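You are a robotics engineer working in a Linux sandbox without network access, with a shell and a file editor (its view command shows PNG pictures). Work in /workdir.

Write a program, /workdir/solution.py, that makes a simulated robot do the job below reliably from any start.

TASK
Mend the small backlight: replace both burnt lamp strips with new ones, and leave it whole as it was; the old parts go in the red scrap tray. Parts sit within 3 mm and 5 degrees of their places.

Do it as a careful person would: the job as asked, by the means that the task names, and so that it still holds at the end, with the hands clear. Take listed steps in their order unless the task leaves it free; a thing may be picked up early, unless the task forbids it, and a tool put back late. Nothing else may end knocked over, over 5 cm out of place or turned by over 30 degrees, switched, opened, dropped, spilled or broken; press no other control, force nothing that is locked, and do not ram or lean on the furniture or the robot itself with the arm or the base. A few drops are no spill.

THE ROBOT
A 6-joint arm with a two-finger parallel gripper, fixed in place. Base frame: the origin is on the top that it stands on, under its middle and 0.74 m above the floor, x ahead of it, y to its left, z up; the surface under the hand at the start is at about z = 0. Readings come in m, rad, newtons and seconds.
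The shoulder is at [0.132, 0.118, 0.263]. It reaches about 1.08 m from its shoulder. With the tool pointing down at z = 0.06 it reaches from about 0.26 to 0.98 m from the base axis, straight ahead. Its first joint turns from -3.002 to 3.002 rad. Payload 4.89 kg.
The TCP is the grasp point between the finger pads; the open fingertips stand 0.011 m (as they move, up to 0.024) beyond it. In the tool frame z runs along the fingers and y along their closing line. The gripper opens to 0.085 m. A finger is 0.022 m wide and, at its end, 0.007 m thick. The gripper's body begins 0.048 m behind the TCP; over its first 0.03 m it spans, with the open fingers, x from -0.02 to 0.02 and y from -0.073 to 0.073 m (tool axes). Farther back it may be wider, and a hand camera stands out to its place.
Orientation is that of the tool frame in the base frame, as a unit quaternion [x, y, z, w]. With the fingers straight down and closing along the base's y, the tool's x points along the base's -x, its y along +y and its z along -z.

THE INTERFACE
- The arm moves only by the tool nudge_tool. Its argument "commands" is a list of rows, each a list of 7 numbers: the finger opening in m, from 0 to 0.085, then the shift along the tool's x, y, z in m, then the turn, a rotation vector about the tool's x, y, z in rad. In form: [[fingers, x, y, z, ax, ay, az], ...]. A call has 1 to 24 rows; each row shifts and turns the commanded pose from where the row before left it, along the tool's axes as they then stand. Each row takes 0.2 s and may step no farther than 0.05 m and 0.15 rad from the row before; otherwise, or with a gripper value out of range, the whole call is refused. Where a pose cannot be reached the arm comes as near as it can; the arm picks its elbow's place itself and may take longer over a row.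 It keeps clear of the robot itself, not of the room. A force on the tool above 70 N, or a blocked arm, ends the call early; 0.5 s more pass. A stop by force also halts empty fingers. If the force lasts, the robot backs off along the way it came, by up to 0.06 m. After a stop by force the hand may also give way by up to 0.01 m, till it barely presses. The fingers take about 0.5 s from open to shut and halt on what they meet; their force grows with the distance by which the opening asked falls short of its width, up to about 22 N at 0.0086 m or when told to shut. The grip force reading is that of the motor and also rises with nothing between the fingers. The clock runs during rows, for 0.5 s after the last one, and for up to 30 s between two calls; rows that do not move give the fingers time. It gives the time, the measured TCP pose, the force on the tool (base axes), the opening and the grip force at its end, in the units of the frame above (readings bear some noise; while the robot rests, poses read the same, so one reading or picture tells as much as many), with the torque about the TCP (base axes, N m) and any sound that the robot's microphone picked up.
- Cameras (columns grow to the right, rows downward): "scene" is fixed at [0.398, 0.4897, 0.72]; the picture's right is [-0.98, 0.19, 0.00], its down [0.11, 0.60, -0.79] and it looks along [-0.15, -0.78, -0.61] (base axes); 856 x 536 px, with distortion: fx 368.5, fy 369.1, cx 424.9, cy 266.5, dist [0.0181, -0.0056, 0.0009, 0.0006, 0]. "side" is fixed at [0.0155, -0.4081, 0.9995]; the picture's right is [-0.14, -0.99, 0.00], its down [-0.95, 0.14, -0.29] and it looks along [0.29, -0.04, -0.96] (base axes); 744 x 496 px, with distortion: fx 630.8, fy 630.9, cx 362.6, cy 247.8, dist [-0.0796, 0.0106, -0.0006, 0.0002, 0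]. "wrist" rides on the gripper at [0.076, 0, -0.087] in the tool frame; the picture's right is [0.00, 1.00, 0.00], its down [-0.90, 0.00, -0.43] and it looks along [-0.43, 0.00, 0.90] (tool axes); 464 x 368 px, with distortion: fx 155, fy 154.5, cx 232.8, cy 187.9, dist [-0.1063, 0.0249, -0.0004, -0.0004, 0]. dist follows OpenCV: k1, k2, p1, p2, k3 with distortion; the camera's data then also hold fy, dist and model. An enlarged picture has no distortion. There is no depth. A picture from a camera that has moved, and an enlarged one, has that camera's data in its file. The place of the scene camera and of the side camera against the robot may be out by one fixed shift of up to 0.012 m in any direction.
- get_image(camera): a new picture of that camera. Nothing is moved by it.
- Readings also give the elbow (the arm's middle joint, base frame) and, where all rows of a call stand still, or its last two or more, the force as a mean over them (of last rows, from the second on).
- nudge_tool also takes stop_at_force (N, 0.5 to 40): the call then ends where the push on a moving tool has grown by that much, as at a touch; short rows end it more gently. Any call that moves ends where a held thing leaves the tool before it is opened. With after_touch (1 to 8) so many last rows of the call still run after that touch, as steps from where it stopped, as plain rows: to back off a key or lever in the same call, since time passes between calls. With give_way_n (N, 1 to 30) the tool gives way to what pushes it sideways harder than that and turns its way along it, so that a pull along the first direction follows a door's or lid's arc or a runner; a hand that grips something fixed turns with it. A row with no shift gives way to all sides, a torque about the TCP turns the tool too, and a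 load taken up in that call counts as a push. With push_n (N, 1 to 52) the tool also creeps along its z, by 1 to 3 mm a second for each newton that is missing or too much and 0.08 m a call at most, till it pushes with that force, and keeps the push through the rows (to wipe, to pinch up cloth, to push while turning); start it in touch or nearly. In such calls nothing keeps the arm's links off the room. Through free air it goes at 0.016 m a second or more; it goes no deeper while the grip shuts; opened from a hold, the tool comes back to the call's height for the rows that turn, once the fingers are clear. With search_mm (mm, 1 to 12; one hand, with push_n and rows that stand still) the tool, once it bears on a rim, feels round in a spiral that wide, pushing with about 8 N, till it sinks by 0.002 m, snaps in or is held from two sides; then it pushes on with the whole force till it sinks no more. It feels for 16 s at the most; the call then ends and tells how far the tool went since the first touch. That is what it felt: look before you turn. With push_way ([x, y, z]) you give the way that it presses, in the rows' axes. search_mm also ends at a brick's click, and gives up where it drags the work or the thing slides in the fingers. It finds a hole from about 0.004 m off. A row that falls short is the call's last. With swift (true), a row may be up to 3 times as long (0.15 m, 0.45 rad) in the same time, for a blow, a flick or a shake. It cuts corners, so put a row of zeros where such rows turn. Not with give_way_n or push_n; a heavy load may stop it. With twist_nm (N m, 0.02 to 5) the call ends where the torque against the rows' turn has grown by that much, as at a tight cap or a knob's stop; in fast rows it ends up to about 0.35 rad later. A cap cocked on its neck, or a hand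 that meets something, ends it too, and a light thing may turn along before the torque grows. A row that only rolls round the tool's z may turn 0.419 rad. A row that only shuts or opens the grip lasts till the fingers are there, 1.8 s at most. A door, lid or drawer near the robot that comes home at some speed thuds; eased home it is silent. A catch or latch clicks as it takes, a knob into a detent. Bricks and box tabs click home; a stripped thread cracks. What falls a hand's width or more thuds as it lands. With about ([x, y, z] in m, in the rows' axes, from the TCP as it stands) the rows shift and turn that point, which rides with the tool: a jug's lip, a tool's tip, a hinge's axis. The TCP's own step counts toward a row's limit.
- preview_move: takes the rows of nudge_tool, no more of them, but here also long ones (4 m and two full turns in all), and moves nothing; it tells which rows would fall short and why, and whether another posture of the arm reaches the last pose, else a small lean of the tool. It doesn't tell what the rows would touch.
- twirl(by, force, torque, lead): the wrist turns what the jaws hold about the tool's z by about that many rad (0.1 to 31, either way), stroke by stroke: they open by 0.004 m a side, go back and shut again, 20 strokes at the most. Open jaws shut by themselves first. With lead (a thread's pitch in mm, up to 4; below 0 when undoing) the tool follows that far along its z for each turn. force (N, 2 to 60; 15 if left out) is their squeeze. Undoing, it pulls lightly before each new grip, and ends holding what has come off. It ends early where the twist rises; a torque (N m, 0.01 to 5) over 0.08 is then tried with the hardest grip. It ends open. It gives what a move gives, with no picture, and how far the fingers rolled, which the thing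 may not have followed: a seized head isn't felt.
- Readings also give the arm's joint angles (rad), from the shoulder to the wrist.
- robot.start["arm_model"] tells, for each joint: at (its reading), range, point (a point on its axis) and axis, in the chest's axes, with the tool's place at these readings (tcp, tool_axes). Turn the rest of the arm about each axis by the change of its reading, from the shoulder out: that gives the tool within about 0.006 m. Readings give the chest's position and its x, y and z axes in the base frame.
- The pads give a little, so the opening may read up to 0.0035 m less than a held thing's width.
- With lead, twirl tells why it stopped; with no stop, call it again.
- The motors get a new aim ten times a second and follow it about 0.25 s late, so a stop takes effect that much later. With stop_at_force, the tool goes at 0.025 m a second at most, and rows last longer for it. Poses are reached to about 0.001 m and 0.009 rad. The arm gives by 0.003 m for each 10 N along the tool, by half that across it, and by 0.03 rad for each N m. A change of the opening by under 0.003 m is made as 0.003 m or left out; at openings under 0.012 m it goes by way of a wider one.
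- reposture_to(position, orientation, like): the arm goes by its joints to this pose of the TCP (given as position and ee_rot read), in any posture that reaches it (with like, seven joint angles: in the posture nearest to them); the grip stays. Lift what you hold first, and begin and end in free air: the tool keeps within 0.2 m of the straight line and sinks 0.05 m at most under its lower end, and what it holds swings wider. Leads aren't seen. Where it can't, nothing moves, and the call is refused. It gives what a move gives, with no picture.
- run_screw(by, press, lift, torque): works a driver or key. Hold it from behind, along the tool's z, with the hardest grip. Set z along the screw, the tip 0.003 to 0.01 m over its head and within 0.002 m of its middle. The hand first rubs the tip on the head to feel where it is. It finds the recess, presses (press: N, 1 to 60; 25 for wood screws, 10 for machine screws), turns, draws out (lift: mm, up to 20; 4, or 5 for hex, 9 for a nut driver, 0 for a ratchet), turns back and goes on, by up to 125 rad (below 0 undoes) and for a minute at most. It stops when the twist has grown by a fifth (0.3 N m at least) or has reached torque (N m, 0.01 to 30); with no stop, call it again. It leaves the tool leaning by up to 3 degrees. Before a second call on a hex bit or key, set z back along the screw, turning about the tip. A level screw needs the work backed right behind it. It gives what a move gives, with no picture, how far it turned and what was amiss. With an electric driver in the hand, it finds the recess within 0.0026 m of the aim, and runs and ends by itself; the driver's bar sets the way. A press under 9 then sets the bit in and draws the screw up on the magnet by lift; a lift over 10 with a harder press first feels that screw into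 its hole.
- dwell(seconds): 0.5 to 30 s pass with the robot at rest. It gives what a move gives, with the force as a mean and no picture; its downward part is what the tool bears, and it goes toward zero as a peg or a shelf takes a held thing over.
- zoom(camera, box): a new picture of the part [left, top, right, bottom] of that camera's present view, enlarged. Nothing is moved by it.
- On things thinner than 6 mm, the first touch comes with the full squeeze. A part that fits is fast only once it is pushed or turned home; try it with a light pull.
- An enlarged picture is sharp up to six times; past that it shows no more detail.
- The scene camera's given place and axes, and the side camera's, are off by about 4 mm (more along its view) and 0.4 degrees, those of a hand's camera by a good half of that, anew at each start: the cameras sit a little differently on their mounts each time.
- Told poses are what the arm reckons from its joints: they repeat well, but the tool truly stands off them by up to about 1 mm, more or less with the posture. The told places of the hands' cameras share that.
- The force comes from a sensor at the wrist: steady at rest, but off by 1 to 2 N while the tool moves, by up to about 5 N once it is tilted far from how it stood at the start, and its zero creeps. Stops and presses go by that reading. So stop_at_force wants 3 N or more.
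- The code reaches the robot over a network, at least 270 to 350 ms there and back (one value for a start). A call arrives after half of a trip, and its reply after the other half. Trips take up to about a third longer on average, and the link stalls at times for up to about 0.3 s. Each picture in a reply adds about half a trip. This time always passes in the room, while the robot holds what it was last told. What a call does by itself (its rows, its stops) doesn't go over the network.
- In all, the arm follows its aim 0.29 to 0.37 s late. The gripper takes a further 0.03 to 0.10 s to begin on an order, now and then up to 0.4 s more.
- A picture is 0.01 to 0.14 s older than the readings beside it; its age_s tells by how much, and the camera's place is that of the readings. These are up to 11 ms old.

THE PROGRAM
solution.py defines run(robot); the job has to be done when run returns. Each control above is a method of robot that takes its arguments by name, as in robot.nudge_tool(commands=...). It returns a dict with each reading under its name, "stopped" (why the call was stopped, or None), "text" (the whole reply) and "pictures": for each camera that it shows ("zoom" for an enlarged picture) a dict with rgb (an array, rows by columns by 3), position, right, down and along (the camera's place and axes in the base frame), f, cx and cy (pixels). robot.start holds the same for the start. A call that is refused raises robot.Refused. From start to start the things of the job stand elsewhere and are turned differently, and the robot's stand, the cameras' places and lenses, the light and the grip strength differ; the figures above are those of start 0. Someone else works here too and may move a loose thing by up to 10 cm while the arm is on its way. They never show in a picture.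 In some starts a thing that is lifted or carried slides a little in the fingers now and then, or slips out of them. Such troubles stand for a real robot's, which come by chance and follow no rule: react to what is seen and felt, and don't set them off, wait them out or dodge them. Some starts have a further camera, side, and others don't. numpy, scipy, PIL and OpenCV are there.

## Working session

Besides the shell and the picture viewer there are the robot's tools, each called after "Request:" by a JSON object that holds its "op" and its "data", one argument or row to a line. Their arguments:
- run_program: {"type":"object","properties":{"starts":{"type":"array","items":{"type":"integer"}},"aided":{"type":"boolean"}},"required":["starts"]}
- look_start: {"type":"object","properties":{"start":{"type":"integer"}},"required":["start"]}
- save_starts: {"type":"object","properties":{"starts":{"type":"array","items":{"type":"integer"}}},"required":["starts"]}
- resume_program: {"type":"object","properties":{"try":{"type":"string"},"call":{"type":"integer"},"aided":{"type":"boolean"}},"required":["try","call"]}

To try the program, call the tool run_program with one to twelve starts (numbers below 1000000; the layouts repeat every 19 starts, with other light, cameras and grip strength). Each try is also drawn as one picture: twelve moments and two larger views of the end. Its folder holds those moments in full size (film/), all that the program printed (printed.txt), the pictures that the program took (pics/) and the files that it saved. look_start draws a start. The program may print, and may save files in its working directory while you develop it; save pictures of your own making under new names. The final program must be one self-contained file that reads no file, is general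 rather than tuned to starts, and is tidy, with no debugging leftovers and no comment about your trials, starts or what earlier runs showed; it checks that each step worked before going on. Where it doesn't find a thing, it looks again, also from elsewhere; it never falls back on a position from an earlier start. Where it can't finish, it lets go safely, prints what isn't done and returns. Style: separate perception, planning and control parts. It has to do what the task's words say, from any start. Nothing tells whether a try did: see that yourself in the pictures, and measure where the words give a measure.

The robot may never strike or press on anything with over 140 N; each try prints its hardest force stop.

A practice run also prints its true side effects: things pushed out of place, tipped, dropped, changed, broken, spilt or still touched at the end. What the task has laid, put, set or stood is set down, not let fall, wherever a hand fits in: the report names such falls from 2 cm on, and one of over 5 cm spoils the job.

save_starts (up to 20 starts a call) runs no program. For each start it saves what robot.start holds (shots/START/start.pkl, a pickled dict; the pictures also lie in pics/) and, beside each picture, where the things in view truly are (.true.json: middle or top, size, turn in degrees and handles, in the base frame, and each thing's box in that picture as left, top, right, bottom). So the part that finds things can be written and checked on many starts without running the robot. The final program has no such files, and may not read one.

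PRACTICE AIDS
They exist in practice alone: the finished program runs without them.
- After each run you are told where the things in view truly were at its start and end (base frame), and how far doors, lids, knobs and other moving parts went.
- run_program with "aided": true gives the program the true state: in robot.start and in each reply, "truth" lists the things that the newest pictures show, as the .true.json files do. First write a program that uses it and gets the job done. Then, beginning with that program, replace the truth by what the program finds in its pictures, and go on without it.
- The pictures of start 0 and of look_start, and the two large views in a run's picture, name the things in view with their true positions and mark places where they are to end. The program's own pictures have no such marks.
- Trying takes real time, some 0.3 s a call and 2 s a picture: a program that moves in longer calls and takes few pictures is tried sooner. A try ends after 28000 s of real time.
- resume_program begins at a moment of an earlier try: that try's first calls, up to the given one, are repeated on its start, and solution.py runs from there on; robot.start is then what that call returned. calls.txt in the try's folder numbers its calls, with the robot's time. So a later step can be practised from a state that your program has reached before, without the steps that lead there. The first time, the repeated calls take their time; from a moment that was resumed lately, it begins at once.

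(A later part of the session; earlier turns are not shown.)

```bash
cd /workdir && ls && wc -l src/*.py && cat build.sh && cat src/a_geometry.py src/b_parts.py
```

```text
__pycache__
build.sh
dev
pics
runs
shots
solution.py
src
start0
tmp
  260 src/a_geometry.py
  169 src/b_parts.py
  313 src/c_see.py
  475 src/d_plan.py
  462 src/e_control.py
  150 src/f_job.py
 1829 total
cd /workdir; cat src/[a-f]_*.py > solution.py; [ "$1" = final ] || cat dev/shim.py $1 >> solution.py; python3 -m pyflakes solution.py 2>/dev/null; python3 -m py_compile solution.py; wc -l solution.py
"""Mend the small backlight: swap both burnt lamp strips for new ones.

For each burnt strip the robot parks its spacer peg in the wooden block, lays
the strip in the scrap tray, plugs a new strip in and pushes the peg home again.

The file has six parts: geometry, the parts, perception, planning, control and
the job. Lengths are in metres unless a text says mm, angles are in radians and
poses are 4 x 4 matrices.
"""
import contextlib
import copy
import functools
import itertools
from dataclasses import dataclass, field, replace

import cv2
import numpy as np
from scipy import linalg, ndimage
from scipy.spatial import ConvexHull
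from scipy.spatial.transform import Rotation

# ======================================================================
# Geometry
# ======================================================================

MM = 0.001
DEG = np.pi / 180
X, Y, Z = np.eye(3)


class Trouble(Exception):
    """A step did not work out as it should."""


def first_of(results):
    """The first result that is not None, or None."""
    return next((result for result in results if result is not None), None)


def unit(v):
    v = np.asarray(v, float)
    return v / np.maximum(np.linalg.norm(v, axis=-1, keepdims=True), 1e-12)


def turn(vector):
    return cv2.Rodrigues(np.asarray(vector, float))[0]


def rotvec(matrix):
    return Rotation.from_matrix(matrix[:3, :3]).as_rotvec()


def pose(position=(0, 0, 0), rotation=None):
    out = np.eye(4)
    out[:3, 3] = position
    if rotation is not None:
        out[:3, :3] = rotation
    return out


def offset(x=0.0, y=0.0, z=0.0):
    """A shift given in mm."""
    return pose(np.array([x, y, z]) * MM)


def spin(axis, angle):
    return pose(rotation=turn(np.asarray(axis, float) * angle))


def inverse(frame):
    return pose(-frame[:3, :3].T @ frame[:3, 3], frame[:3, :3].T)


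def carry(frame, points):
    """Points given in a frame, as seen from outside that frame."""
    return np.asarray(points, float) @ frame[:3, :3].T + frame[:3, 3]


def shifted(frame, step):
    return pose(frame[:3, 3] + step, frame[:3, :3])


def nudged(frame, change):
    """The frame moved by three shifts and three turns along its own axes."""
    return frame @ pose(change[:3], turn(change[3:6]))


def departure(reference, frame):
    """The three shifts and three turns that take the reference to the frame."""
    change = inverse(reference) @ frame
    return np.r_[change[:3, 3], rotvec(change)]


def gap(first, second):
    """Distance and angle between two poses."""
    return tuple(np.linalg.norm(departure(first, second).reshape(2, 3), axis=1))


def angle_between(a, b):
    return np.arccos(np.clip(unit(a) @ unit(b), -1, 1))


def swing(a, b):
    """Rotation vector of the shortest turn that takes direction a to b."""
    return unit(np.cross(a, b)) * angle_between(a, b)


def wrapped(angle):
    return (angle + np.pi) % (2 * np.pi) - np.pi


def heading(angle):
    return np.array([np.cos(angle), np.sin(angle), 0.0])


def frame_from(position, x_axis, z_axis):
    z = unit(z_axis)
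    x = unit(x_axis - (x_axis @ z) * z)
    return pose(position, np.column_stack([x, np.cross(z, x), z]))


def yaw_of(frame):
    return np.arctan2(frame[1, 0], frame[0, 0])


def levelled(frame):
    """The frame set flat on the table."""
    return pose(frame[:3, 3] * [1, 1, 0]) @ spin(Z, yaw_of(frame))


def ring(centre, radius):
    """Points on a level circle."""
    return centre + radius * np.array([heading(angle) for angle in np.arange(12) * 30 * DEG])


def lattice(*axes):
    """All points with the given coordinates, one array axis for each of them."""
    return np.stack(np.meshgrid(*axes, indexing="ij"), axis=-1).astype(float)


class Solid:
    """A convex body: its bounding planes and points spread along its edges."""

    def __init__(self, corners, colour=None, spacing=4 * MM):
        self.corners, self.colour, self.spacing = np.asarray(corners, float), colour, spacing
        hull = ConvexHull(self.corners)
        self.planes = np.unique(hull.equations.round(6), axis=0)
        edges = []
        for face, neighbours in enumerate(hull.neighbors if colour else []):
            for skip, other in enumerate(neighbours):
                normals = hull.equations[[face, other], :3]
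                if other < face or normals[0] @ normals[1] > 0.9999:
                    continue
                a, b = self.corners[np.delete(hull.simplices[face], skip)]
                length = np.linalg.norm(b - a)
                count = int(np.ceil(length / spacing)) if length > 0.35 * MM else 0
                edges += [np.r_[a + (i + 0.5) / count * (b - a), unit(b - a), normals.ravel(), length / count]
                          for i in range(count)]
        self.edges = np.array(edges).reshape(-1, 13)

    def placed(self, frame):
        moved, rotation = copy.copy(self), frame[:3, :3]
        normals = self.planes[:, :3] @ rotation.T
        directions = (self.edges[:, 3:12].reshape(-1, 3) @ rotation.T).reshape(-1, 9)
        moved.corners = carry(frame, self.corners)
        moved.planes = np.column_stack([normals, self.planes[:, 3] - normals @ frame[:3, 3]])
        moved.edges = np.hstack([carry(frame, self.edges[:, :3]), directions, self.edges[:, 12:]])
        return moved

    def crossing(self, origins, ends):
        """How far along each line from origin to end it enters the body; inf for a miss."""
        outside = origins @ self.planes[:, :3].T + self.planes[:, 3]
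        rate = (ends - origins) @ self.planes[:, :3].T
        rate = np.where(np.abs(rate) < 1e-12, 1e-12, rate)
        enter = np.where(rate < 0, -outside / rate, -np.inf).max(axis=-1)
        leave = np.where(rate > 0, -outside / rate, np.inf).min(axis=-1)
        return np.where((enter < leave) & (leave > 0), enter, np.inf)

    def top(self, spots):
        """The height of the body's top over each spot on the ground; -inf beside it."""
        return 1 - self.crossing(spots + Z, spots)

    def clearance(self, points):
        """A lower bound on each point's distance from the body; below zero inside."""
        return (points @ self.planes[:, :3].T + self.planes[:, 3]).max(axis=-1)

    def skin(self):
        """Points spread over the body's surface."""
        bounds = zip(self.corners.min(axis=0), self.corners.max(axis=0))
        points = lattice(*[np.linspace(a, b, int(np.ceil((b - a) / self.spacing)) + 1) for a, b in bounds])
        depth = -self.clearance(points)
        return np.vstack([self.corners, points[(depth > -0.1 * MM) & (depth < 0.7 * self.spacing)]])


def box(xs, ys, zs, colour=None, bevel=0.0, spacing=4):
    """A cuboid between the given bounds, its edges bevelled if asked; all in mm."""
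    corners = lattice(xs, ys, zs).reshape(-1, 3)
    inward = np.sign(corners.mean(axis=0) - corners) * bevel
    return Solid(np.vstack([corners + inward * keep for keep in 1 - np.eye(3)]) * MM, colour, spacing * MM)


def lathed(x, rings, colour=None, sides=12, oval=1.0, spacing=2):
    """A round body about an upright axis at x; rings are (radius, height), all in mm."""
    angles = np.arange(sides) * 2 * np.pi / sides
    stretch = np.sqrt(2 * np.pi / sides / np.sin(2 * np.pi / sides))
    return Solid(np.array([[x + r * stretch * oval * np.cos(a), r * stretch * np.sin(a), z]
                           for r, z in rings for a in angles]) * MM, colour, spacing * MM)


class Shape:
    """A thing's form and looks, as convex bodies; those without a colour only hide others.

    A shaded thing also shows the edges that lie inside its outline, as steps in brightness.
    """

    def __init__(self, solids, shaded=False):
        self.solids, self.shaded = list(solids), shaded
        self.edges = np.vstack([s.edges for s in solids])
        self.owner = np.concatenate([np.full(len(s.edges), i) for i, s in enumerate(solids)])
        self.colours = np.array([str(s.colour) for s in solids])
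        self.corners = np.vstack([s.corners for s in solids])
        self.middles = np.array([s.corners.mean(axis=0) for s in solids])
        self.radii = np.array([np.linalg.norm(s.corners - m, axis=1).max() for s, m in zip(solids, self.middles)])

    def placed(self, frame):
        return [solid.placed(frame) for solid in self.solids]

    def skin(self):
        return np.vstack([solid.skin() for solid in self.solids])

    def crossings(self, eye, ends):
        """For each body and each line from the eye, how far along the line it enters."""
        towards = self.middles - eye
        misses = (towards ** 2).sum(axis=1)[:, None] - (towards @ unit(ends - eye).T) ** 2
        near = misses < self.radii[:, None] ** 2
        depth = np.full(near.shape, np.inf)
        for index in np.flatnonzero(near.any(axis=1)):
            depth[index, near[index]] = self.solids[index].crossing(eye, ends[near[index]])
        return depth

    def outline(self, eye, in_sight):
        """Points of the visible edges, with outward normals, lengths, owners and the colours that mark them."""
        points, tangents, first, second = (self.edges[:, i:i + 3] for i in range(0, 12, 3))
        rays = unit(points - eye)
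        faces_seen = sum((face * rays).sum(axis=1) < 0 for face in (first, second))
        crease = (faces_seen == 2) & ((first * second).sum(axis=1) < 0.5) & self.shaded
        rim = np.flatnonzero((faces_seen == 1) | crease)
        rim = rim[in_sight(points[rim])]
        points, owner = points[rim], self.owner[rim]
        normals = np.cross(tangents[rim], rays[rim])
        lengths = self.edges[rim, 12] * np.linalg.norm(normals, axis=1)
        normals = unit(normals) * np.copysign(1, (normals * (first + second)[rim]).sum(axis=1))[:, None]
        depth = self.crossings(eye, points + 0.4 * MM * normals)
        depth[owner, np.arange(len(owner))] = np.inf
        nearest, behind = depth.min(axis=0), self.colours[depth.argmin(axis=0)]
        hidden = (nearest - 1) * np.linalg.norm(points - eye, axis=1) < -1.2 * MM
        inner = crease[rim] | (np.isfinite(nearest) & (behind == self.colours[owner]))
        keep = ~hidden & (~inner | self.shaded)
        return points[keep], normals[keep], lengths[keep], owner[keep], np.where(inner, "shade", self.colours[owner])[keep]


# ======================================================================
# The parts
#
# The job board's frame has x along the row of strips towards the tray and y
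# along the strips, away from the pegs. A strip's frame lies on top of its
# circuit board, with x towards its hole; a peg's lies at its shoulder.
# ======================================================================

PAD_TIP = 23.8 * MM
PAD_HALF_WIDTH = 11 * MM
FULLY_OPEN = 0.085
WRIST_LENGTH = 0.242
HOLE_X = 56
LENS_XS = (-79, -31, 31, 79)
SLOT_XS = (-150, -50, 50, 150)
PAN_FLOOR = 14
TRAY_FLOOR = 12
PIN_LENGTH = 8 * MM
PEG_CATCH = 4.2 * MM

STRIP_SEATS = [offset(x, 0, 23) @ spin(Z, -90 * DEG) for x in SLOT_XS]
PEG_SEATS = [seat @ offset(HOLE_X) for seat in STRIP_SEATS]
BLOCK_PLACE = offset(-300, -111)
BLOCK_HOLES = [offset(x, 0, 20) for x in (30, -30)]
TRAY_PLACE = offset(305)
SPARES_PLACE = offset(-330, 35, 15)


@functools.lru_cache(maxsize=None)
def finger_shape(opening_mm):
    """The two pads and their links, in the tool's frame."""
    half, tip = opening_mm / 2, PAD_TIP / MM - 13.2 * (opening_mm / 85) ** 2.7
    pads = [box((-11, 11), (s * half, s * (half + 7.5)), (tip - 38, tip), spacing=2.5) for s in (1, -1)]
    links = [box((-x, x), (s * inner, s * outer), (tip - top, tip - bottom), spacing=6) for s in (1, -1)
             for x, inner, outer, bottom, top in [(9, half + 7, half + 16, 11, 40), (17, half + 6, half + 30, 30, 60)]]
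    knuckles = [(20, 0.6 * half, half + 33, 44), (21, 0, 64 + 0.28 * half, 80), (21, 0, 64 + 0.28 * half, 112)]
    links += [Solid(np.vstack([lattice((-x, x), (s * inner, s * outer), [tip - back]).reshape(-1, 3)
                               for x, inner, outer, back in knuckles]) * MM, spacing=6 * MM) for s in (1, -1)]
    return Shape(pads + links)


PALM = Shape([box((-22, 22), (-45, 45), (-80, -46), spacing=8), box((-66, -30), (-24, 24), (-135, -72), spacing=8),
              lathed(0, [(48, -300), (48, -76)], spacing=12), box((58, 112), (-24, 24), (-125, -72), spacing=8)])


@dataclass(frozen=True, eq=False)
class Grip:
    """A way to hold a thing: the tool's pose in its frame; only a firm one can plug it in."""
    tool: np.ndarray
    width: float
    cost: float
    firm: bool

    @property
    def opening(self):
        return max(self.width + 8 * MM, 14 * MM)


def pinches(across, width, length, heights, firm=False, avoid=None):
    """Grips on two faces that lie width apart along the axis across; sizes in mm."""
    along = np.cross(across, Z)
    face = lattice(np.linspace(-length / 2, length / 2, 9), np.linspace(*heights, 9)).reshape(-1, 2) * MM
    face = face[:, :1] * along + face[:, 1:] * Z
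    sweep = box((-12, 12), (-width / 2 - 11, width / 2 + 11), (PAD_TIP / MM - 38, PAD_TIP / MM + 0.9))
    grips = []
    for angle, way in itertools.product(np.arange(-180, 180, 15) * DEG, (1, -1)):
        facing = turn(across * angle) @ frame_from(np.zeros(3), way * along, -Z)[:3, :3]
        for depth, side in itertools.product((-1, 0, 1.5, 3, 4.4, 6), (0, -3, 3, -6, 6, -8, 8)):
            tool = pose(face.mean(axis=0) + facing @ [side * MM, 0, depth * MM - PAD_TIP], facing)
            local = carry(inverse(tool), face)
            cover = np.mean((np.abs(local[:, 0]) < PAD_HALF_WIDTH) & (local[:, 2] < PAD_TIP))
            if cover > 0.3 and (avoid is None or sweep.clearance(carry(inverse(tool), avoid)).min() > 0):
                cost = 3 * max(0.75 - cover, 0) + 0.04 * abs(side) + 0.01 * depth
                grips.append(Grip(tool, width * MM, cost, firm and abs(angle) < 31 * DEG))
    return grips


def strip_grips():
    """By the connector's sides, by its ends, or by the blade under it."""
    board = lattice([0], np.linspace(-9, 9, 19), [-1.6, 0]).reshape(-1, 3) * MM
    return (pinches(Y, 18, 22, (0, 12), firm=True) + pinches(X, 22, 18, (0, 12), avoid=board)
            + pinches(X, 3.2, 9.6, (-8, -2), avoid=board))


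def peg_grips():
    """By its barrel, or, where it lies against something, by its two ends."""
    lying = offset(z=7) @ spin(X, 90 * DEG)
    by_ends = [Grip(lying @ grip.tool, grip.width, grip.cost + 2, False) for grip in pinches(Y, 30, 3, (-1.5, 1.5))]
    return pinches(Y, 13, 1, (0, 12), firm=True) + [grip for grip in by_ends if grip.tool[0, 2] > 0.99]


def strip_shape(burnt):
    solids = [box((-93, 93), (-9, 9), (-1.6, 0), "yellow" if burnt else "white"),
              box((-11, 11), (-9, 9), (0, 12), "yellow" if burnt else "white", bevel=0.6),
              box((-1.6, 1.6), (-4.8, 4.8), (-8, -1.6), "yellow", bevel=0.5, spacing=2),
              lathed(HOLE_X, [(2.8, -1.65), (2.8, 0.05)], "dark")]
    for x in LENS_XS:
        charred = burnt and x != LENS_XS[1]
        solids += [lathed(x, [(7.5, 0), (7.5, 2.6), (5.2, 5.2)], None if charred else "white"),
                   lathed(x, [(8.3, 0), (8.3, 0.2)], "dark", oval=1.6) if charred
                   else lathed(x, [(1.6, 5.2), (1.6, 5.4)], "yellow", sides=8)]
    return Shape(solids)


def pan_shape():
    solids = [box((-210, 210), (-120, 120), (8, PAN_FLOOR)), box((-180, 180), (-9, 9), (14.5, 15), "green", spacing=6)]
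    for s in (1, -1):
        solids += [box((s * 207, s * 215), (-125, 125), (8, 26)), box((-215, 215), (s * 117, s * 125), (8, 26))]
    for x in SLOT_XS:
        solids += [box((x - 11, x + 11), (-11, 11), (PAN_FLOOR, 21.4), "black", spacing=2),
                   lathed(0, [(2.7, 21.4), (2.7, 21.5)], "dark").placed(offset(x, -HOLE_X))]
        for s in (1, -1):
            solids += [box((x - 7, x + 7), (s * 11, s * 91), (PAN_FLOOR, 21.4)),
                       box((x + s * 10, x + s * 14), (76, 88), (PAN_FLOOR, 27))]
    return Shape(solids)


def tray_shape():
    walls = [box((s * 52, s * 57.5), (-122.5, 122.5), (8, 33), "red") for s in (1, -1)]
    walls += [box((-57.5, 57.5), (s * 117, s * 122.5), (8, 33), "red") for s in (1, -1)]
    return Shape([box((-57.5, 57.5), (-122.5, 122.5), (8, TRAY_FLOOR), "red")] + walls)


def block_shape():
    holes = [lathed(0, [(3, 0), (3, 0.1)], "black").placed(hole) for hole in BLOCK_HOLES]
    return Shape([box((-55, 55), (-15, 15), (8, 20), "yellow")] + holes)


@dataclass(frozen=True, eq=False)
class Kind:
    """A sort of thing: the colour that gives it away, ways to hold it, turns that leave it the same."""
    name: str
    shape: Shape
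    cue: str = None
    grips: list = field(default_factory=list)
    twins: tuple = (np.eye(4),)
    looks: list = None


NEW_STRIP = Kind("new strip", strip_shape(burnt=False), "white", strip_grips())
BURNT_STRIP = Kind("burnt strip", strip_shape(burnt=True), "yellow", NEW_STRIP.grips)
PEG = Kind("peg", Shape([lathed(0, [(6.48, 0), (6.48, 12)], "blue", sides=16),
                         lathed(0, [(4, 12), (1, 22)], "blue"), lathed(0, [(1, 22), (1, 22.05)], "blue"),
                         lathed(0, [(1.4, -8), (2.3, -7), (2.3, 0)], "blue")], shaded=True),
           "blue", peg_grips(), tuple(spin(Z, k * 15 * DEG) for k in range(24)))

# The fixtures also have rough looks from above: bodies with red, green and blue, the lowest first.
SLATE = (58, 58, 62)
PAN = Kind("backlight", pan_shape(), looks=(
    [(box((-220, 220), (-130, 130), (0, 8)), (48, 47, 48)), (box((-207, 207), (-117, 117), (0, 8)), (120, 122, 118)),
     (box((-180, 180), (-9, 9), (0, 8)), (30, 85, 55))]
    + [(NEW_STRIP.shape.solids[0].placed(seat), (170, 155, 125)) for seat in STRIP_SEATS]
    + [(PEG.shape.solids[0].placed(seat), (25, 70, 140)) for seat in PEG_SEATS]))
TRAY = Kind("scrap tray", tray_shape(), looks=[(box((-66, 66), (-131, 131), (0, 8)), SLATE),
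                                               (tray_shape().solids[0], (140, 30, 28))])
BLOCK = Kind("peg block", block_shape(), looks=[(box((-60, 65), (-22, 30), (0, 8)), SLATE),
                                                (block_shape().solids[0], (185, 140, 90))])

JOB_BOARD = box((-360, 370), (-135, 135), (0, 8))
RAILS = [box((x - 6, x + 6), ys, (8, 18)) for x in (-270, -330) for ys in ((-65, 22), (27.5, 115))]
BOARD_LOOKS = ([(JOB_BOARD, SLATE)] + PAN.looks + [(rail, (150, 130, 100)) for rail in RAILS]
               + [(solid.placed(place), rgb) for kind, place in ((TRAY, TRAY_PLACE), (BLOCK, BLOCK_PLACE))
                  for solid, rgb in kind.looks[1:]])
LEAFLET_AND_WALLS = [Solid(np.array([[x, y, z] for x in (-300, 340) for y, z in
                                     ((150, 0), (300, 280), (450, 280), (450, 0))]) * MM),
                     box((-900, 700), (395, 450), (0, 900)), box((600, 700), (-700, 450), (0, 900))]
ROBOT_STAND = box((-155, 155), (-220, 155), (0, 104))
```

```bash
cd /workdir && cat src/e_control.py
```

```text
# ======================================================================
# Control
# ======================================================================

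MOST_ROWS = 24
HIGH_UP = 0.36
LIKE_ENOUGH = 0.48
SURELY_LIKE = 0.58
VERY_LIKE = 0.75
TOUCH_FORCE = 6
GUIDE_FORCE = 10
PLUG_FORCE = 22
PRESS_FORCE = 32
PULL_FORCE = 38

ON_TABLE = doubt((5, 5, 0.7), (0.1, 0.1, 2))
END_FOR_END = spin(Z, np.pi)
TILTS = [spin(axis, 4 * DEG) for axis in ring(np.zeros(3), 1)[::2]]
SLIDES = [offset(x, 0, z + 18) @ spin(Y, angle * DEG) @ offset(z=-18)
          for x in (0, -7, 7) for z in (0, 7) for angle in (0, -12, 12, -25, 25)]


class Arm:
    """Moves the tool and keeps the latest readings."""

    def __init__(self, robot):
        self.robot, self.kinematics = robot, Kinematics(robot.start)
        self.opening, self.heard = FULLY_OPEN, ""
        self.read(robot.start)
        self.aim = self.frame

    def read(self, reply):
        self.frame = pose(reply["position"], Rotation.from_quat(reply["ee_rot"]).as_matrix())
        self.joints = np.array(reply["joint angles"])[self.kinematics.used]
        self.width = reply["width"]
        self.heard += str(reply.get("heard", ""))

    def rows(self, start, way):
        return [[float(self.opening), *departure(a, b).tolist()] for a, b in zip([start] + way, way)]

    def can_follow(self, way, beyond):
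        chosen = np.unique(np.linspace(0, len(way) - 1, MOST_ROWS - len(beyond)).round().astype(int))
        try:
            reply = self.robot.preview_move(commands=self.rows(self.frame, [*(way[i] for i in chosen), *beyond]))
        except self.robot.Refused:
            return False
        return "every row is in reach" in reply["text"]

    def follow(self, way, force=None):
        """Go on from the last aim, stopping at a force if one is given; returns why it stopped, or None."""
        options = {"stop_at_force": force} if force else {}
        for first in range(0, len(way), MOST_ROWS):
            part = way[first:first + MOST_ROWS]
            reply = self.robot.nudge_tool(commands=self.rows(self.aim, part), **options)
            self.read(reply)
            self.aim = self.frame if reply["stopped"] else part[-1]
            if reply["stopped"]:
                return reply["stopped"]
        return None

    def move(self, way, force=None):
        """Go through free air and make sure of arriving."""
        self.aim = self.frame
        stopped = self.follow(way, force)
        distance, angle = gap(self.frame, way[-1])
        if stopped or distance > 10 * MM or angle > 3 * DEG:
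            raise Trouble(f"the arm did not arrive ({stopped or 'it fell short'})")

    def move_to(self, goal, force=None, step=0.02):
        self.move(straight(self.frame, goal, step) + [goal], force)

    def creep_to(self, goal, force):
        """Go on from the last aim in short rows, so that a touch is gentle."""
        return self.follow(straight(self.aim, goal, 1.5 * MM) + [goal] * 2, force)

    def feel_for_hole(self):
        """Bear down lightly and circle till what the fingers hold sinks in."""
        down = self.frame[:3, :3].T @ -Z
        self.read(self.robot.nudge_tool(commands=self.rows(self.aim, [self.aim] * 2), push_n=GUIDE_FORCE,
                                        push_way=down.tolist(), search_mm=5))
        self.aim = self.frame

    def ease_off(self):
        """Stop pressing down."""
        self.follow([shifted(self.aim, Z * (self.frame[2, 3] - self.aim[2, 3]))])

    def set_fingers(self, opening):
        self.opening = opening
        self.follow([self.aim])

    def holds(self, grip):
        return self.opening == 0 and -2.2 * MM < self.width - grip.width < 2.2 * MM

    def snapped(self):
        """Whether the last thing heard was a part going home."""
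        return self.heard.rfind("snap") > self.heard.rfind("pop")


class Camera:
    """Takes enlarged pictures with the hand's camera."""

    def __init__(self, robot, arm):
        self.robot, self.arm = robot, arm
        self.lens = View(robot.start["pictures"]["wrist"])
        self.mount, self.slip = inverse(arm.frame) @ self.lens.frame, np.zeros(6)

    def fingers(self):
        """The fingers where they are, with a little to spare between them."""
        return finger_shape(max(round(self.arm.width / MM) - 3, 0)).placed(self.arm.frame)

    def zoom(self, marks):
        """A view that takes in the given points, as far as the camera sees them."""
        self.lens.frame = nudged(self.arm.frame @ self.mount, self.slip)
        pixels = self.lens.project(marks)
        low = np.clip(pixels.min(axis=0) - 5, 0, self.lens.size - 40)
        high = np.clip(pixels.max(axis=0) + 5, low + 30, self.lens.size)
        reply = self.robot.zoom(camera="wrist", box=[int(edge) for edge in (*low, *high)])
        view = View(reply["pictures"]["zoom"])
        view.frame, view.blinds = nudged(view.told, self.slip), Shape(self.fingers())
        return view


class Lookout:
    """Takes the camera to where it can see things, and brings the scene up to date."""

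    def __init__(self, camera, planner):
        self.camera, self.planner, self.arm, self.scene = camera, planner, planner.arm, planner.scene

    def look_from(self, marks, side_mm, facing=None):
        """Put the camera by the marks, at an offset along the job board's axes."""
        eye = marks.mean(axis=0) + self.scene.board[:3, :3] @ side_mm * MM
        way = self.planner.viewpoint(marks, eye, self.camera.mount, facing)
        if way is None:
            raise Trouble("there is no way to a viewpoint")
        self.arm.opening = FULLY_OPEN
        self.arm.move(way + way[-1:])

    def overview(self, looks, guess, reach, turn_by):
        """Score and pose of a fixture's rough looks, seen from high up."""
        marks = carry(guess, looks[0][0].corners)
        self.look_from(marks, (0, -30, 440))
        view = self.camera.zoom(np.vstack([marks + step for step in ring(np.zeros(3), reach)]))
        angles = yaw_of(guess) + np.arange(-turn_by, turn_by + 1) * DEG
        return (*match_looks(looks, view, guess[:3, 3], reach, angles, 3 * MM), view)

    def calibrate(self):
        """Measure the backlight with the hand turned in several ways; returns the likeness."""
        pan, views = self.scene.pan, []
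        for yaw, lean, side in ((-80, 0, (-20, -30, 190)), (0, 20, (0, -110, 250)), (80, 0, (20, -30, 190))):
            facing = pan.frame @ spin(X, lean * DEG) @ spin(Z, yaw * DEG) @ frame_from(np.zeros(3), -Y, -Z)
            spots = [(pan.frame @ seat @ offset(25))[:3, 3] for seat in STRIP_SEATS[1:3]]
            self.look_from(np.vstack([ring(spot, 0.03) for spot in spots]), side, facing)
            views += [self.camera.zoom(ring(spot, 0.075)) for spot in spots]
        shape = self.scene.assembly(pan)
        frame, self.camera.slip = calibrate(shape, pan.frame, views)
        pan.put(frame)
        return likeness(shape, frame, views)

    def close_views(self, part, fixture, spot):
        """A wide and a tight view of a part and of a spot on a fixture."""
        around = ring(spot, 0.125 if fixture is self.scene.tray else 0.065)
        return [self.camera.zoom(np.vstack([part.marks, around])),
                self.camera.zoom(np.vstack([ring(point, 0.022) for point in (part.frame[:3, 3], spot)]))]

    def refit_fixture(self, fixture, views):
        score, frame = best_fit(self.scene.assembly(fixture), [levelled(fixture.frame)], views, ON_TABLE)
        fixture.lost = score < LIKE_ENOUGH
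        if fixture.lost:
            raise Trouble(f"the {fixture.kind.name} is not where it was")
        fixture.put(frame)

    def refit_part(self, part, views, prior, others=()):
        """A part's pose in the views; other guesses are tried if it is not clearly where it was expected."""
        shape, views = part.kind.shape, views[-1:] if part.kind is PEG else views
        score, frame = best_fit(shape, [part.frame], views, prior, (5, 4, 3, 2))
        if score < VERY_LIKE and others:
            other_score, other_frame = best_fit(shape, others, views, prior / 10, (5, 4, 3, 2))
            if other_score > score + (0.2 if part.kind is PEG else 0.1):
                score, frame = other_score, other_frame
        part.lost = score < LIKE_ENOUGH
        if part.lost:
            raise Trouble(f"a {part.kind.name} is not where it was expected")
        hole_at_other_end = part.kind is NEW_STRIP and likeness(shape, frame @ END_FOR_END, views) > score + 0.04
        return frame @ END_FOR_END if hole_at_other_end else frame

    def check_resting(self, part):
        """From the present pose, measure a part that is not in the hand; returns its pose."""
        views = self.close_views(part, part.holder, part.frame[:3, 3])
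        if part.holder:
            self.refit_fixture(part.holder, views)
        if part.kind is PEG and part.holder:
            return self.refit_part(part, views, doubt((2, 2, 2), (0.4, 0.4, 0.1)), [part.frame @ tilt for tilt in TILTS])
        same_height = doubt((99, 99, 99 if part.holder else 0.3), (99, 99, 99), inverse(part.frame))
        return self.refit_part(part, views, doubt((2, 2, 2), (8, 2, 3)) + same_height)

    def check_held(self, part, fixture, spot):
        """Measure how a part sits in the fingers and where the fixture under it is."""
        views = self.close_views(part, fixture, spot)
        prior = doubt((1, 1.5, 2), (0.3, 1, 0.1) if part.kind is PEG else (1, 3, 1), inverse(part.place))
        slid = [self.arm.frame @ slide @ part.place for slide in SLIDES]
        part.put(self.refit_part(part, views, prior, slid), self.arm)
        for view in views:
            view.blinds = Shape(self.camera.fingers() + part.kind.shape.placed(part.frame))
        self.refit_fixture(fixture, views)

    def check_seat(self, part, seat, home):
        """Make sure that a part sits in its holder as it should; one that is not home yet may stand a little proud."""
        found = self.check_resting(part)
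        distance, angle = gap(part.holder.frame @ seat, found)
        if distance > (2.5 * MM if home else 5.5 * MM) or angle > (7 * DEG if home else 10 * DEG):
            part.lost = True
            raise Trouble(f"a {part.kind.name} does not sit right")

    def revisit(self, part):
        """Go and see whether a part is still where it was left; what is not there is marked as lost."""
        try:
            self.look_from(part.marks, (0, -40, 190))
            part.put(self.check_resting(part), part.holder)
        except Trouble:
            return False
        return True

    def find_fixture(self, fixture):
        """Find a fixture again that is no longer where it was."""
        score, frame, _ = self.overview(fixture.kind.looks, levelled(fixture.frame), 0.13, 35)
        if score < 0.25:
            raise Trouble(f"the {fixture.kind.name} cannot be found")
        fixture.put(frame)
        self.look_from(fixture.marks, (0, -40, 250))
        self.refit_fixture(fixture, [self.camera.zoom(fixture.marks)])

    def is_known(self, kind, view, spot):
        for part in self.scene.parts:
            if part.kind is kind and not part.lost:
                seen = spot_of(kind, part.frame)
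                seen[:3, 3] = view.at_height(carry(part.frame, (0, 0, 5 * MM)), spot[2, 3])
                if gap(seen, spot)[0] < 10 * MM if kind is PEG else same_bar(spot, seen):
                    return True
        return False

    def recognise(self, kind, spot, views, guesses=()):
        """Likeness and pose of a part at a spot in the first view, however it lies."""
        anyhow = doubt((10, 10, 10), (25, 25 if kind is PEG else 8, 5))
        return best_fit(kind.shape, [*guesses, *attitudes(kind, views[0], spot)], views, anyhow,
                        possible=functools.partial(self.scene.could_lie, kind))

    def second_look(self, kind, frame, views):
        """A part's pose from the views so far and one from either side; None if it is not there or known already."""
        spot, marks = spot_of(kind, frame), carry(frame, kind.shape.corners * 1.25)
        across, views = self.scene.board[:3, :3].T @ spot[:3, 1], list(views)
        for side in (0, 1, -1)[len(views):]:
            for aside, height in ((95, 180), (45, 220)):
                with contextlib.suppress(Trouble):
                    self.look_from(marks, aside * side * across + height * Z)
                    views.append(self.camera.zoom(marks))
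                    break
        if not views:
            return None
        score, frame = self.recognise(kind, spot, views, [frame])
        return frame if score > SURELY_LIKE and not self.is_known(kind, views[0], spot_of(kind, frame)) else None

    def search(self, kind, centre):
        """Yields the poses of parts of a kind that the scene does not have, looking ever wider round a point."""
        centre = np.r_[centre[:2], 20 * MM]
        for reach, side in itertools.product((0.2, 0.33), ((80, -20), (-80, -20), (0, -100), (0, 40))):
            try:
                self.look_from(ring(centre, 0.6 * reach), (*side, 270))
            except Trouble:
                continue
            wide, hopes = self.camera.zoom(ring(centre, reach)), []
            for spot in [spot for spot in sightings(kind, wide, centre, reach) if not self.is_known(kind, wide, spot)][:5]:
                close = self.camera.zoom(carry(spot, kind.shape.corners * 1.25))
                hopes.append((*self.recognise(kind, spot, [close]), close))
            for score, frame, close in sorted(hopes, key=lambda hope: -hope[0]):
                if score > 0.8 * LIKE_ENOUGH and not self.is_known(kind, close, spot_of(kind, frame)):
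                    frame = self.second_look(kind, frame, [close])
                    if frame is not None:
                        yield frame

    def find_part(self, part):
        """Find a part again that has been moved, has slipped or may have rolled over."""
        part.lost = True
        frame = self.second_look(part.kind, part.frame, [])
        if frame is None:
            frame = first_of(self.search(part.kind, part.frame[:3, 3]))
        if frame is None:
            raise Trouble(f"a {part.kind.name} cannot be found")
        part.put(frame)
        part.lost = False


class Handler:
    """Takes parts and leaves them at their targets."""

    def __init__(self, lookout):
        self.lookout, self.planner, self.arm, self.scene = lookout, lookout.planner, lookout.arm, lookout.scene
        self.part, self.grip = None, None

    def rise(self, load=None, force=None):
        """Draw the hand up to where it is free to travel."""
        body = hand_points(self.grip.width if load else self.arm.opening, load)
        direction = Z if load else way_out(self.arm.frame)
        terrain = self.scene.terrain(without=load)
        self.arm.move_to(self.planner.hover(self.arm.frame, body, terrain, direction), force, step=0.01)

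    def take(self, part, grip, tool):
        arm, terrain = self.arm, self.scene.terrain()
        way = self.planner.way_down(tool, hand_points(max(grip.opening, arm.width)), terrain, way_out(tool))
        if way is None:
            raise Trouble(f"there is no way to a {part.kind.name}")
        arm.opening = grip.opening
        arm.move(way + way[-1:])
        expected, found = part.frame, self.lookout.check_resting(part)
        part.put(found, part.holder)
        part.lost = True
        distance, angle = gap(expected, found)
        if distance > 6 * MM or angle > 8 * DEG:
            raise Trouble(f"a {part.kind.name} has been moved")
        tool = found @ inverse(expected) @ tool
        part.misses.append(tool)
        arm.move_to(shifted(tool, 10 * MM * way_out(tool)), TOUCH_FORCE)
        arm.move_to(tool, TOUCH_FORCE, step=3 * MM)
        arm.set_fingers(0)
        if not arm.holds(grip):
            raise Trouble(f"the fingers missed a {part.kind.name}")
        along_pads = departure(arm.frame, tool)[:3] * [1, 0, 1]
        part.holder, part.place = arm, shifted(inverse(tool) @ found, along_pads)
        self.part, self.grip, part.lost = part, grip, False
        self.rise(part, PULL_FORCE)
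        self.check_hold()
        part.misses.clear()

    def drag(self, part):
        """Draw a loose part that leaves the fingers no room a little way along, under the shut fingertips."""
        arm, plan = self.arm, None if part.holder else self.planner.drag(part)
        part.lost = True
        if plan is None:
            raise Trouble(f"there is no way to take a {part.kind.name}")
        way, tool, step = plan
        arm.opening = 0
        arm.move(way + way[-1:])
        arm.move_to(shifted(tool, 4 * MM * Z), TOUCH_FORCE)
        if arm.creep_to(shifted(tool, -4 * MM * Z), TOUCH_FORCE):
            bearing_down = shifted(arm.frame, -1.5 * MM * Z)
            arm.follow([bearing_down] + straight(bearing_down, shifted(bearing_down, step), 3 * MM), PLUG_FORCE)
        self.rise()

    def check_hold(self):
        if not self.arm.holds(self.grip):
            raise Trouble(f"a {self.part.kind.name} has slipped from the fingers")

    def line_up(self, target):
        """Bring the held part over a place of the target; returns the place and the tool's pose there."""
        for _ in range(4):
            plan = first_of(self.planner.placement(self.part, self.grip, target, gap_needed, margin)
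                            for gap_needed, margin in ((0, 8 * MM), (0, 0), (-3 * MM, 0)))
            if plan is None:
                break
            place, way = plan
            planned = target.fixture.frame @ place @ inverse(self.part.place)
            self.arm.move(way + way[-1:])
            self.check_hold()
            self.lookout.check_held(self.part, target.fixture, (target.fixture.frame @ place)[:3, 3])
            tool = target.fixture.frame @ place @ inverse(self.part.place)
            distance, angle = gap(planned, tool)
            fits = self.planner.hand_room(tool, self.grip, self.scene.terrain(without=self.part)) > -target.slack
            if distance < (5 * MM if fits else 2 * MM) and angle < 4 * DEG:
                return place, tool
        raise Trouble(f"a {self.part.kind.name} cannot be brought to the {target.fixture.kind.name} as it is held")

    def lower(self, target, tool):
        """Lower the held part into its place, gently enough not to shift it in the fingers; tells if it got there."""
        arm = self.arm
        for height in (5 * MM, 2 * MM) if target.depth else (4 * MM,):
            arm.move_to(shifted(tool, Z * (target.depth + height)), TOUCH_FORCE)
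        arm.heard = ""
        arm.creep_to(shifted(tool, -4 * MM * Z), GUIDE_FORCE if target.depth else TOUCH_FORCE)
        self.check_hold()
        fingers_land = -self.scene.terrain(without=self.part).clearance(carry(tool, hand_points(self.grip.width)))
        deep_enough = tool[2, 3] + (PIN_LENGTH + max(min(fingers_land, target.slack), target.catch)) / 2
        if target.depth and arm.frame[2, 3] > deep_enough:
            arm.feel_for_hole()
            self.check_hold()
            tool = shifted(tool, (arm.frame[:3, 3] - tool[:3, 3]) * [1, 1, 0])
        arrived = arm.frame[2, 3] < deep_enough
        if arrived and target.snaps:
            arm.creep_to(shifted(tool, -8 * MM * Z), PLUG_FORCE)
        arm.ease_off()
        return arrived

    def press_home(self, part):
        """Press on a part from above with the shut fingers: their lowest edge, or on a peg's point the flat of one."""
        arm = self.arm
        arm.set_fingers(0)
        tip = carry(arm.frame, (0, 3.5 * MM, PAD_TIP)) if part.kind is PEG else fingertip(arm.frame)
        touch = shifted(arm.frame, carry(part.frame, part.kind.shape.corners[:, 2].max() * Z) - tip)
        arm.move_to(shifted(touch, 4 * MM * Z), TOUCH_FORCE)
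        arm.creep_to(shifted(touch, -12 * MM * Z), PRESS_FORCE)
        arm.ease_off()
        self.rise()
        arm.set_fingers(self.grip.opening)

    def leave(self, target):
        """Put the held part at a target, let go and see that it stays there."""
        part = self.part
        for _ in range(3):
            place, tool = self.line_up(target)
            if self.lower(target, tool):
                break
            self.rise(part, PULL_FORCE)
        else:
            raise Trouble(f"a {part.kind.name} does not go into the {target.fixture.kind.name}")
        self.release()
        part.put(target.fixture.frame @ place, target.fixture if target.depth else None)
        self.rise()
        if target.depth:
            self.seat(part, place, target.snaps)
        elif target.fixture is self.scene.tray:
            part.put(self.lookout.check_resting(part), target.fixture)
        else:
            self.lookout.find_part(part)

    def seat(self, part, place, snaps):
        """See that a part sits right, and press it home if it should have snapped in and has not."""
        self.lookout.check_seat(part, place, home=self.arm.snapped())
        if snaps and not self.arm.snapped():
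            self.press_home(part)
            self.lookout.check_seat(part, place, home=True)
            if not self.arm.snapped():
                raise Trouble(f"a {part.kind.name} does not snap in")

    def release(self):
        self.arm.set_fingers(max(self.arm.width + 8 * MM, self.grip.opening))
        self.part.put(self.part.frame)
        self.part = None

    def set_aside(self):
        """Set the held part down in a safe place, or else gently where the hand is."""
        part = self.part
        for target in self.scene.stops(part.kind):
            try:
                return self.leave(target)
            except Trouble:
                if not (self.part and self.arm.holds(self.grip)):
                    return None
        terrain = self.scene.terrain(without=part)
        drop = terrain.clearance(carry(self.arm.frame, hand_points(self.grip.width, part)))
        self.arm.creep_to(shifted(self.arm.frame, -Z * drop), TOUCH_FORCE)
        return None

    def get_clear(self):
        """After trouble: end with empty fingers, clear of everything."""
        if self.part and self.arm.holds(self.grip):
            self.set_aside()
        if self.part:
            self.part.lost = True
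            self.release()
        elif self.arm.opening == 0:
            self.arm.set_fingers(min(max(self.arm.width + 8 * MM, 22 * MM), FULLY_OPEN))
        self.rise()
```

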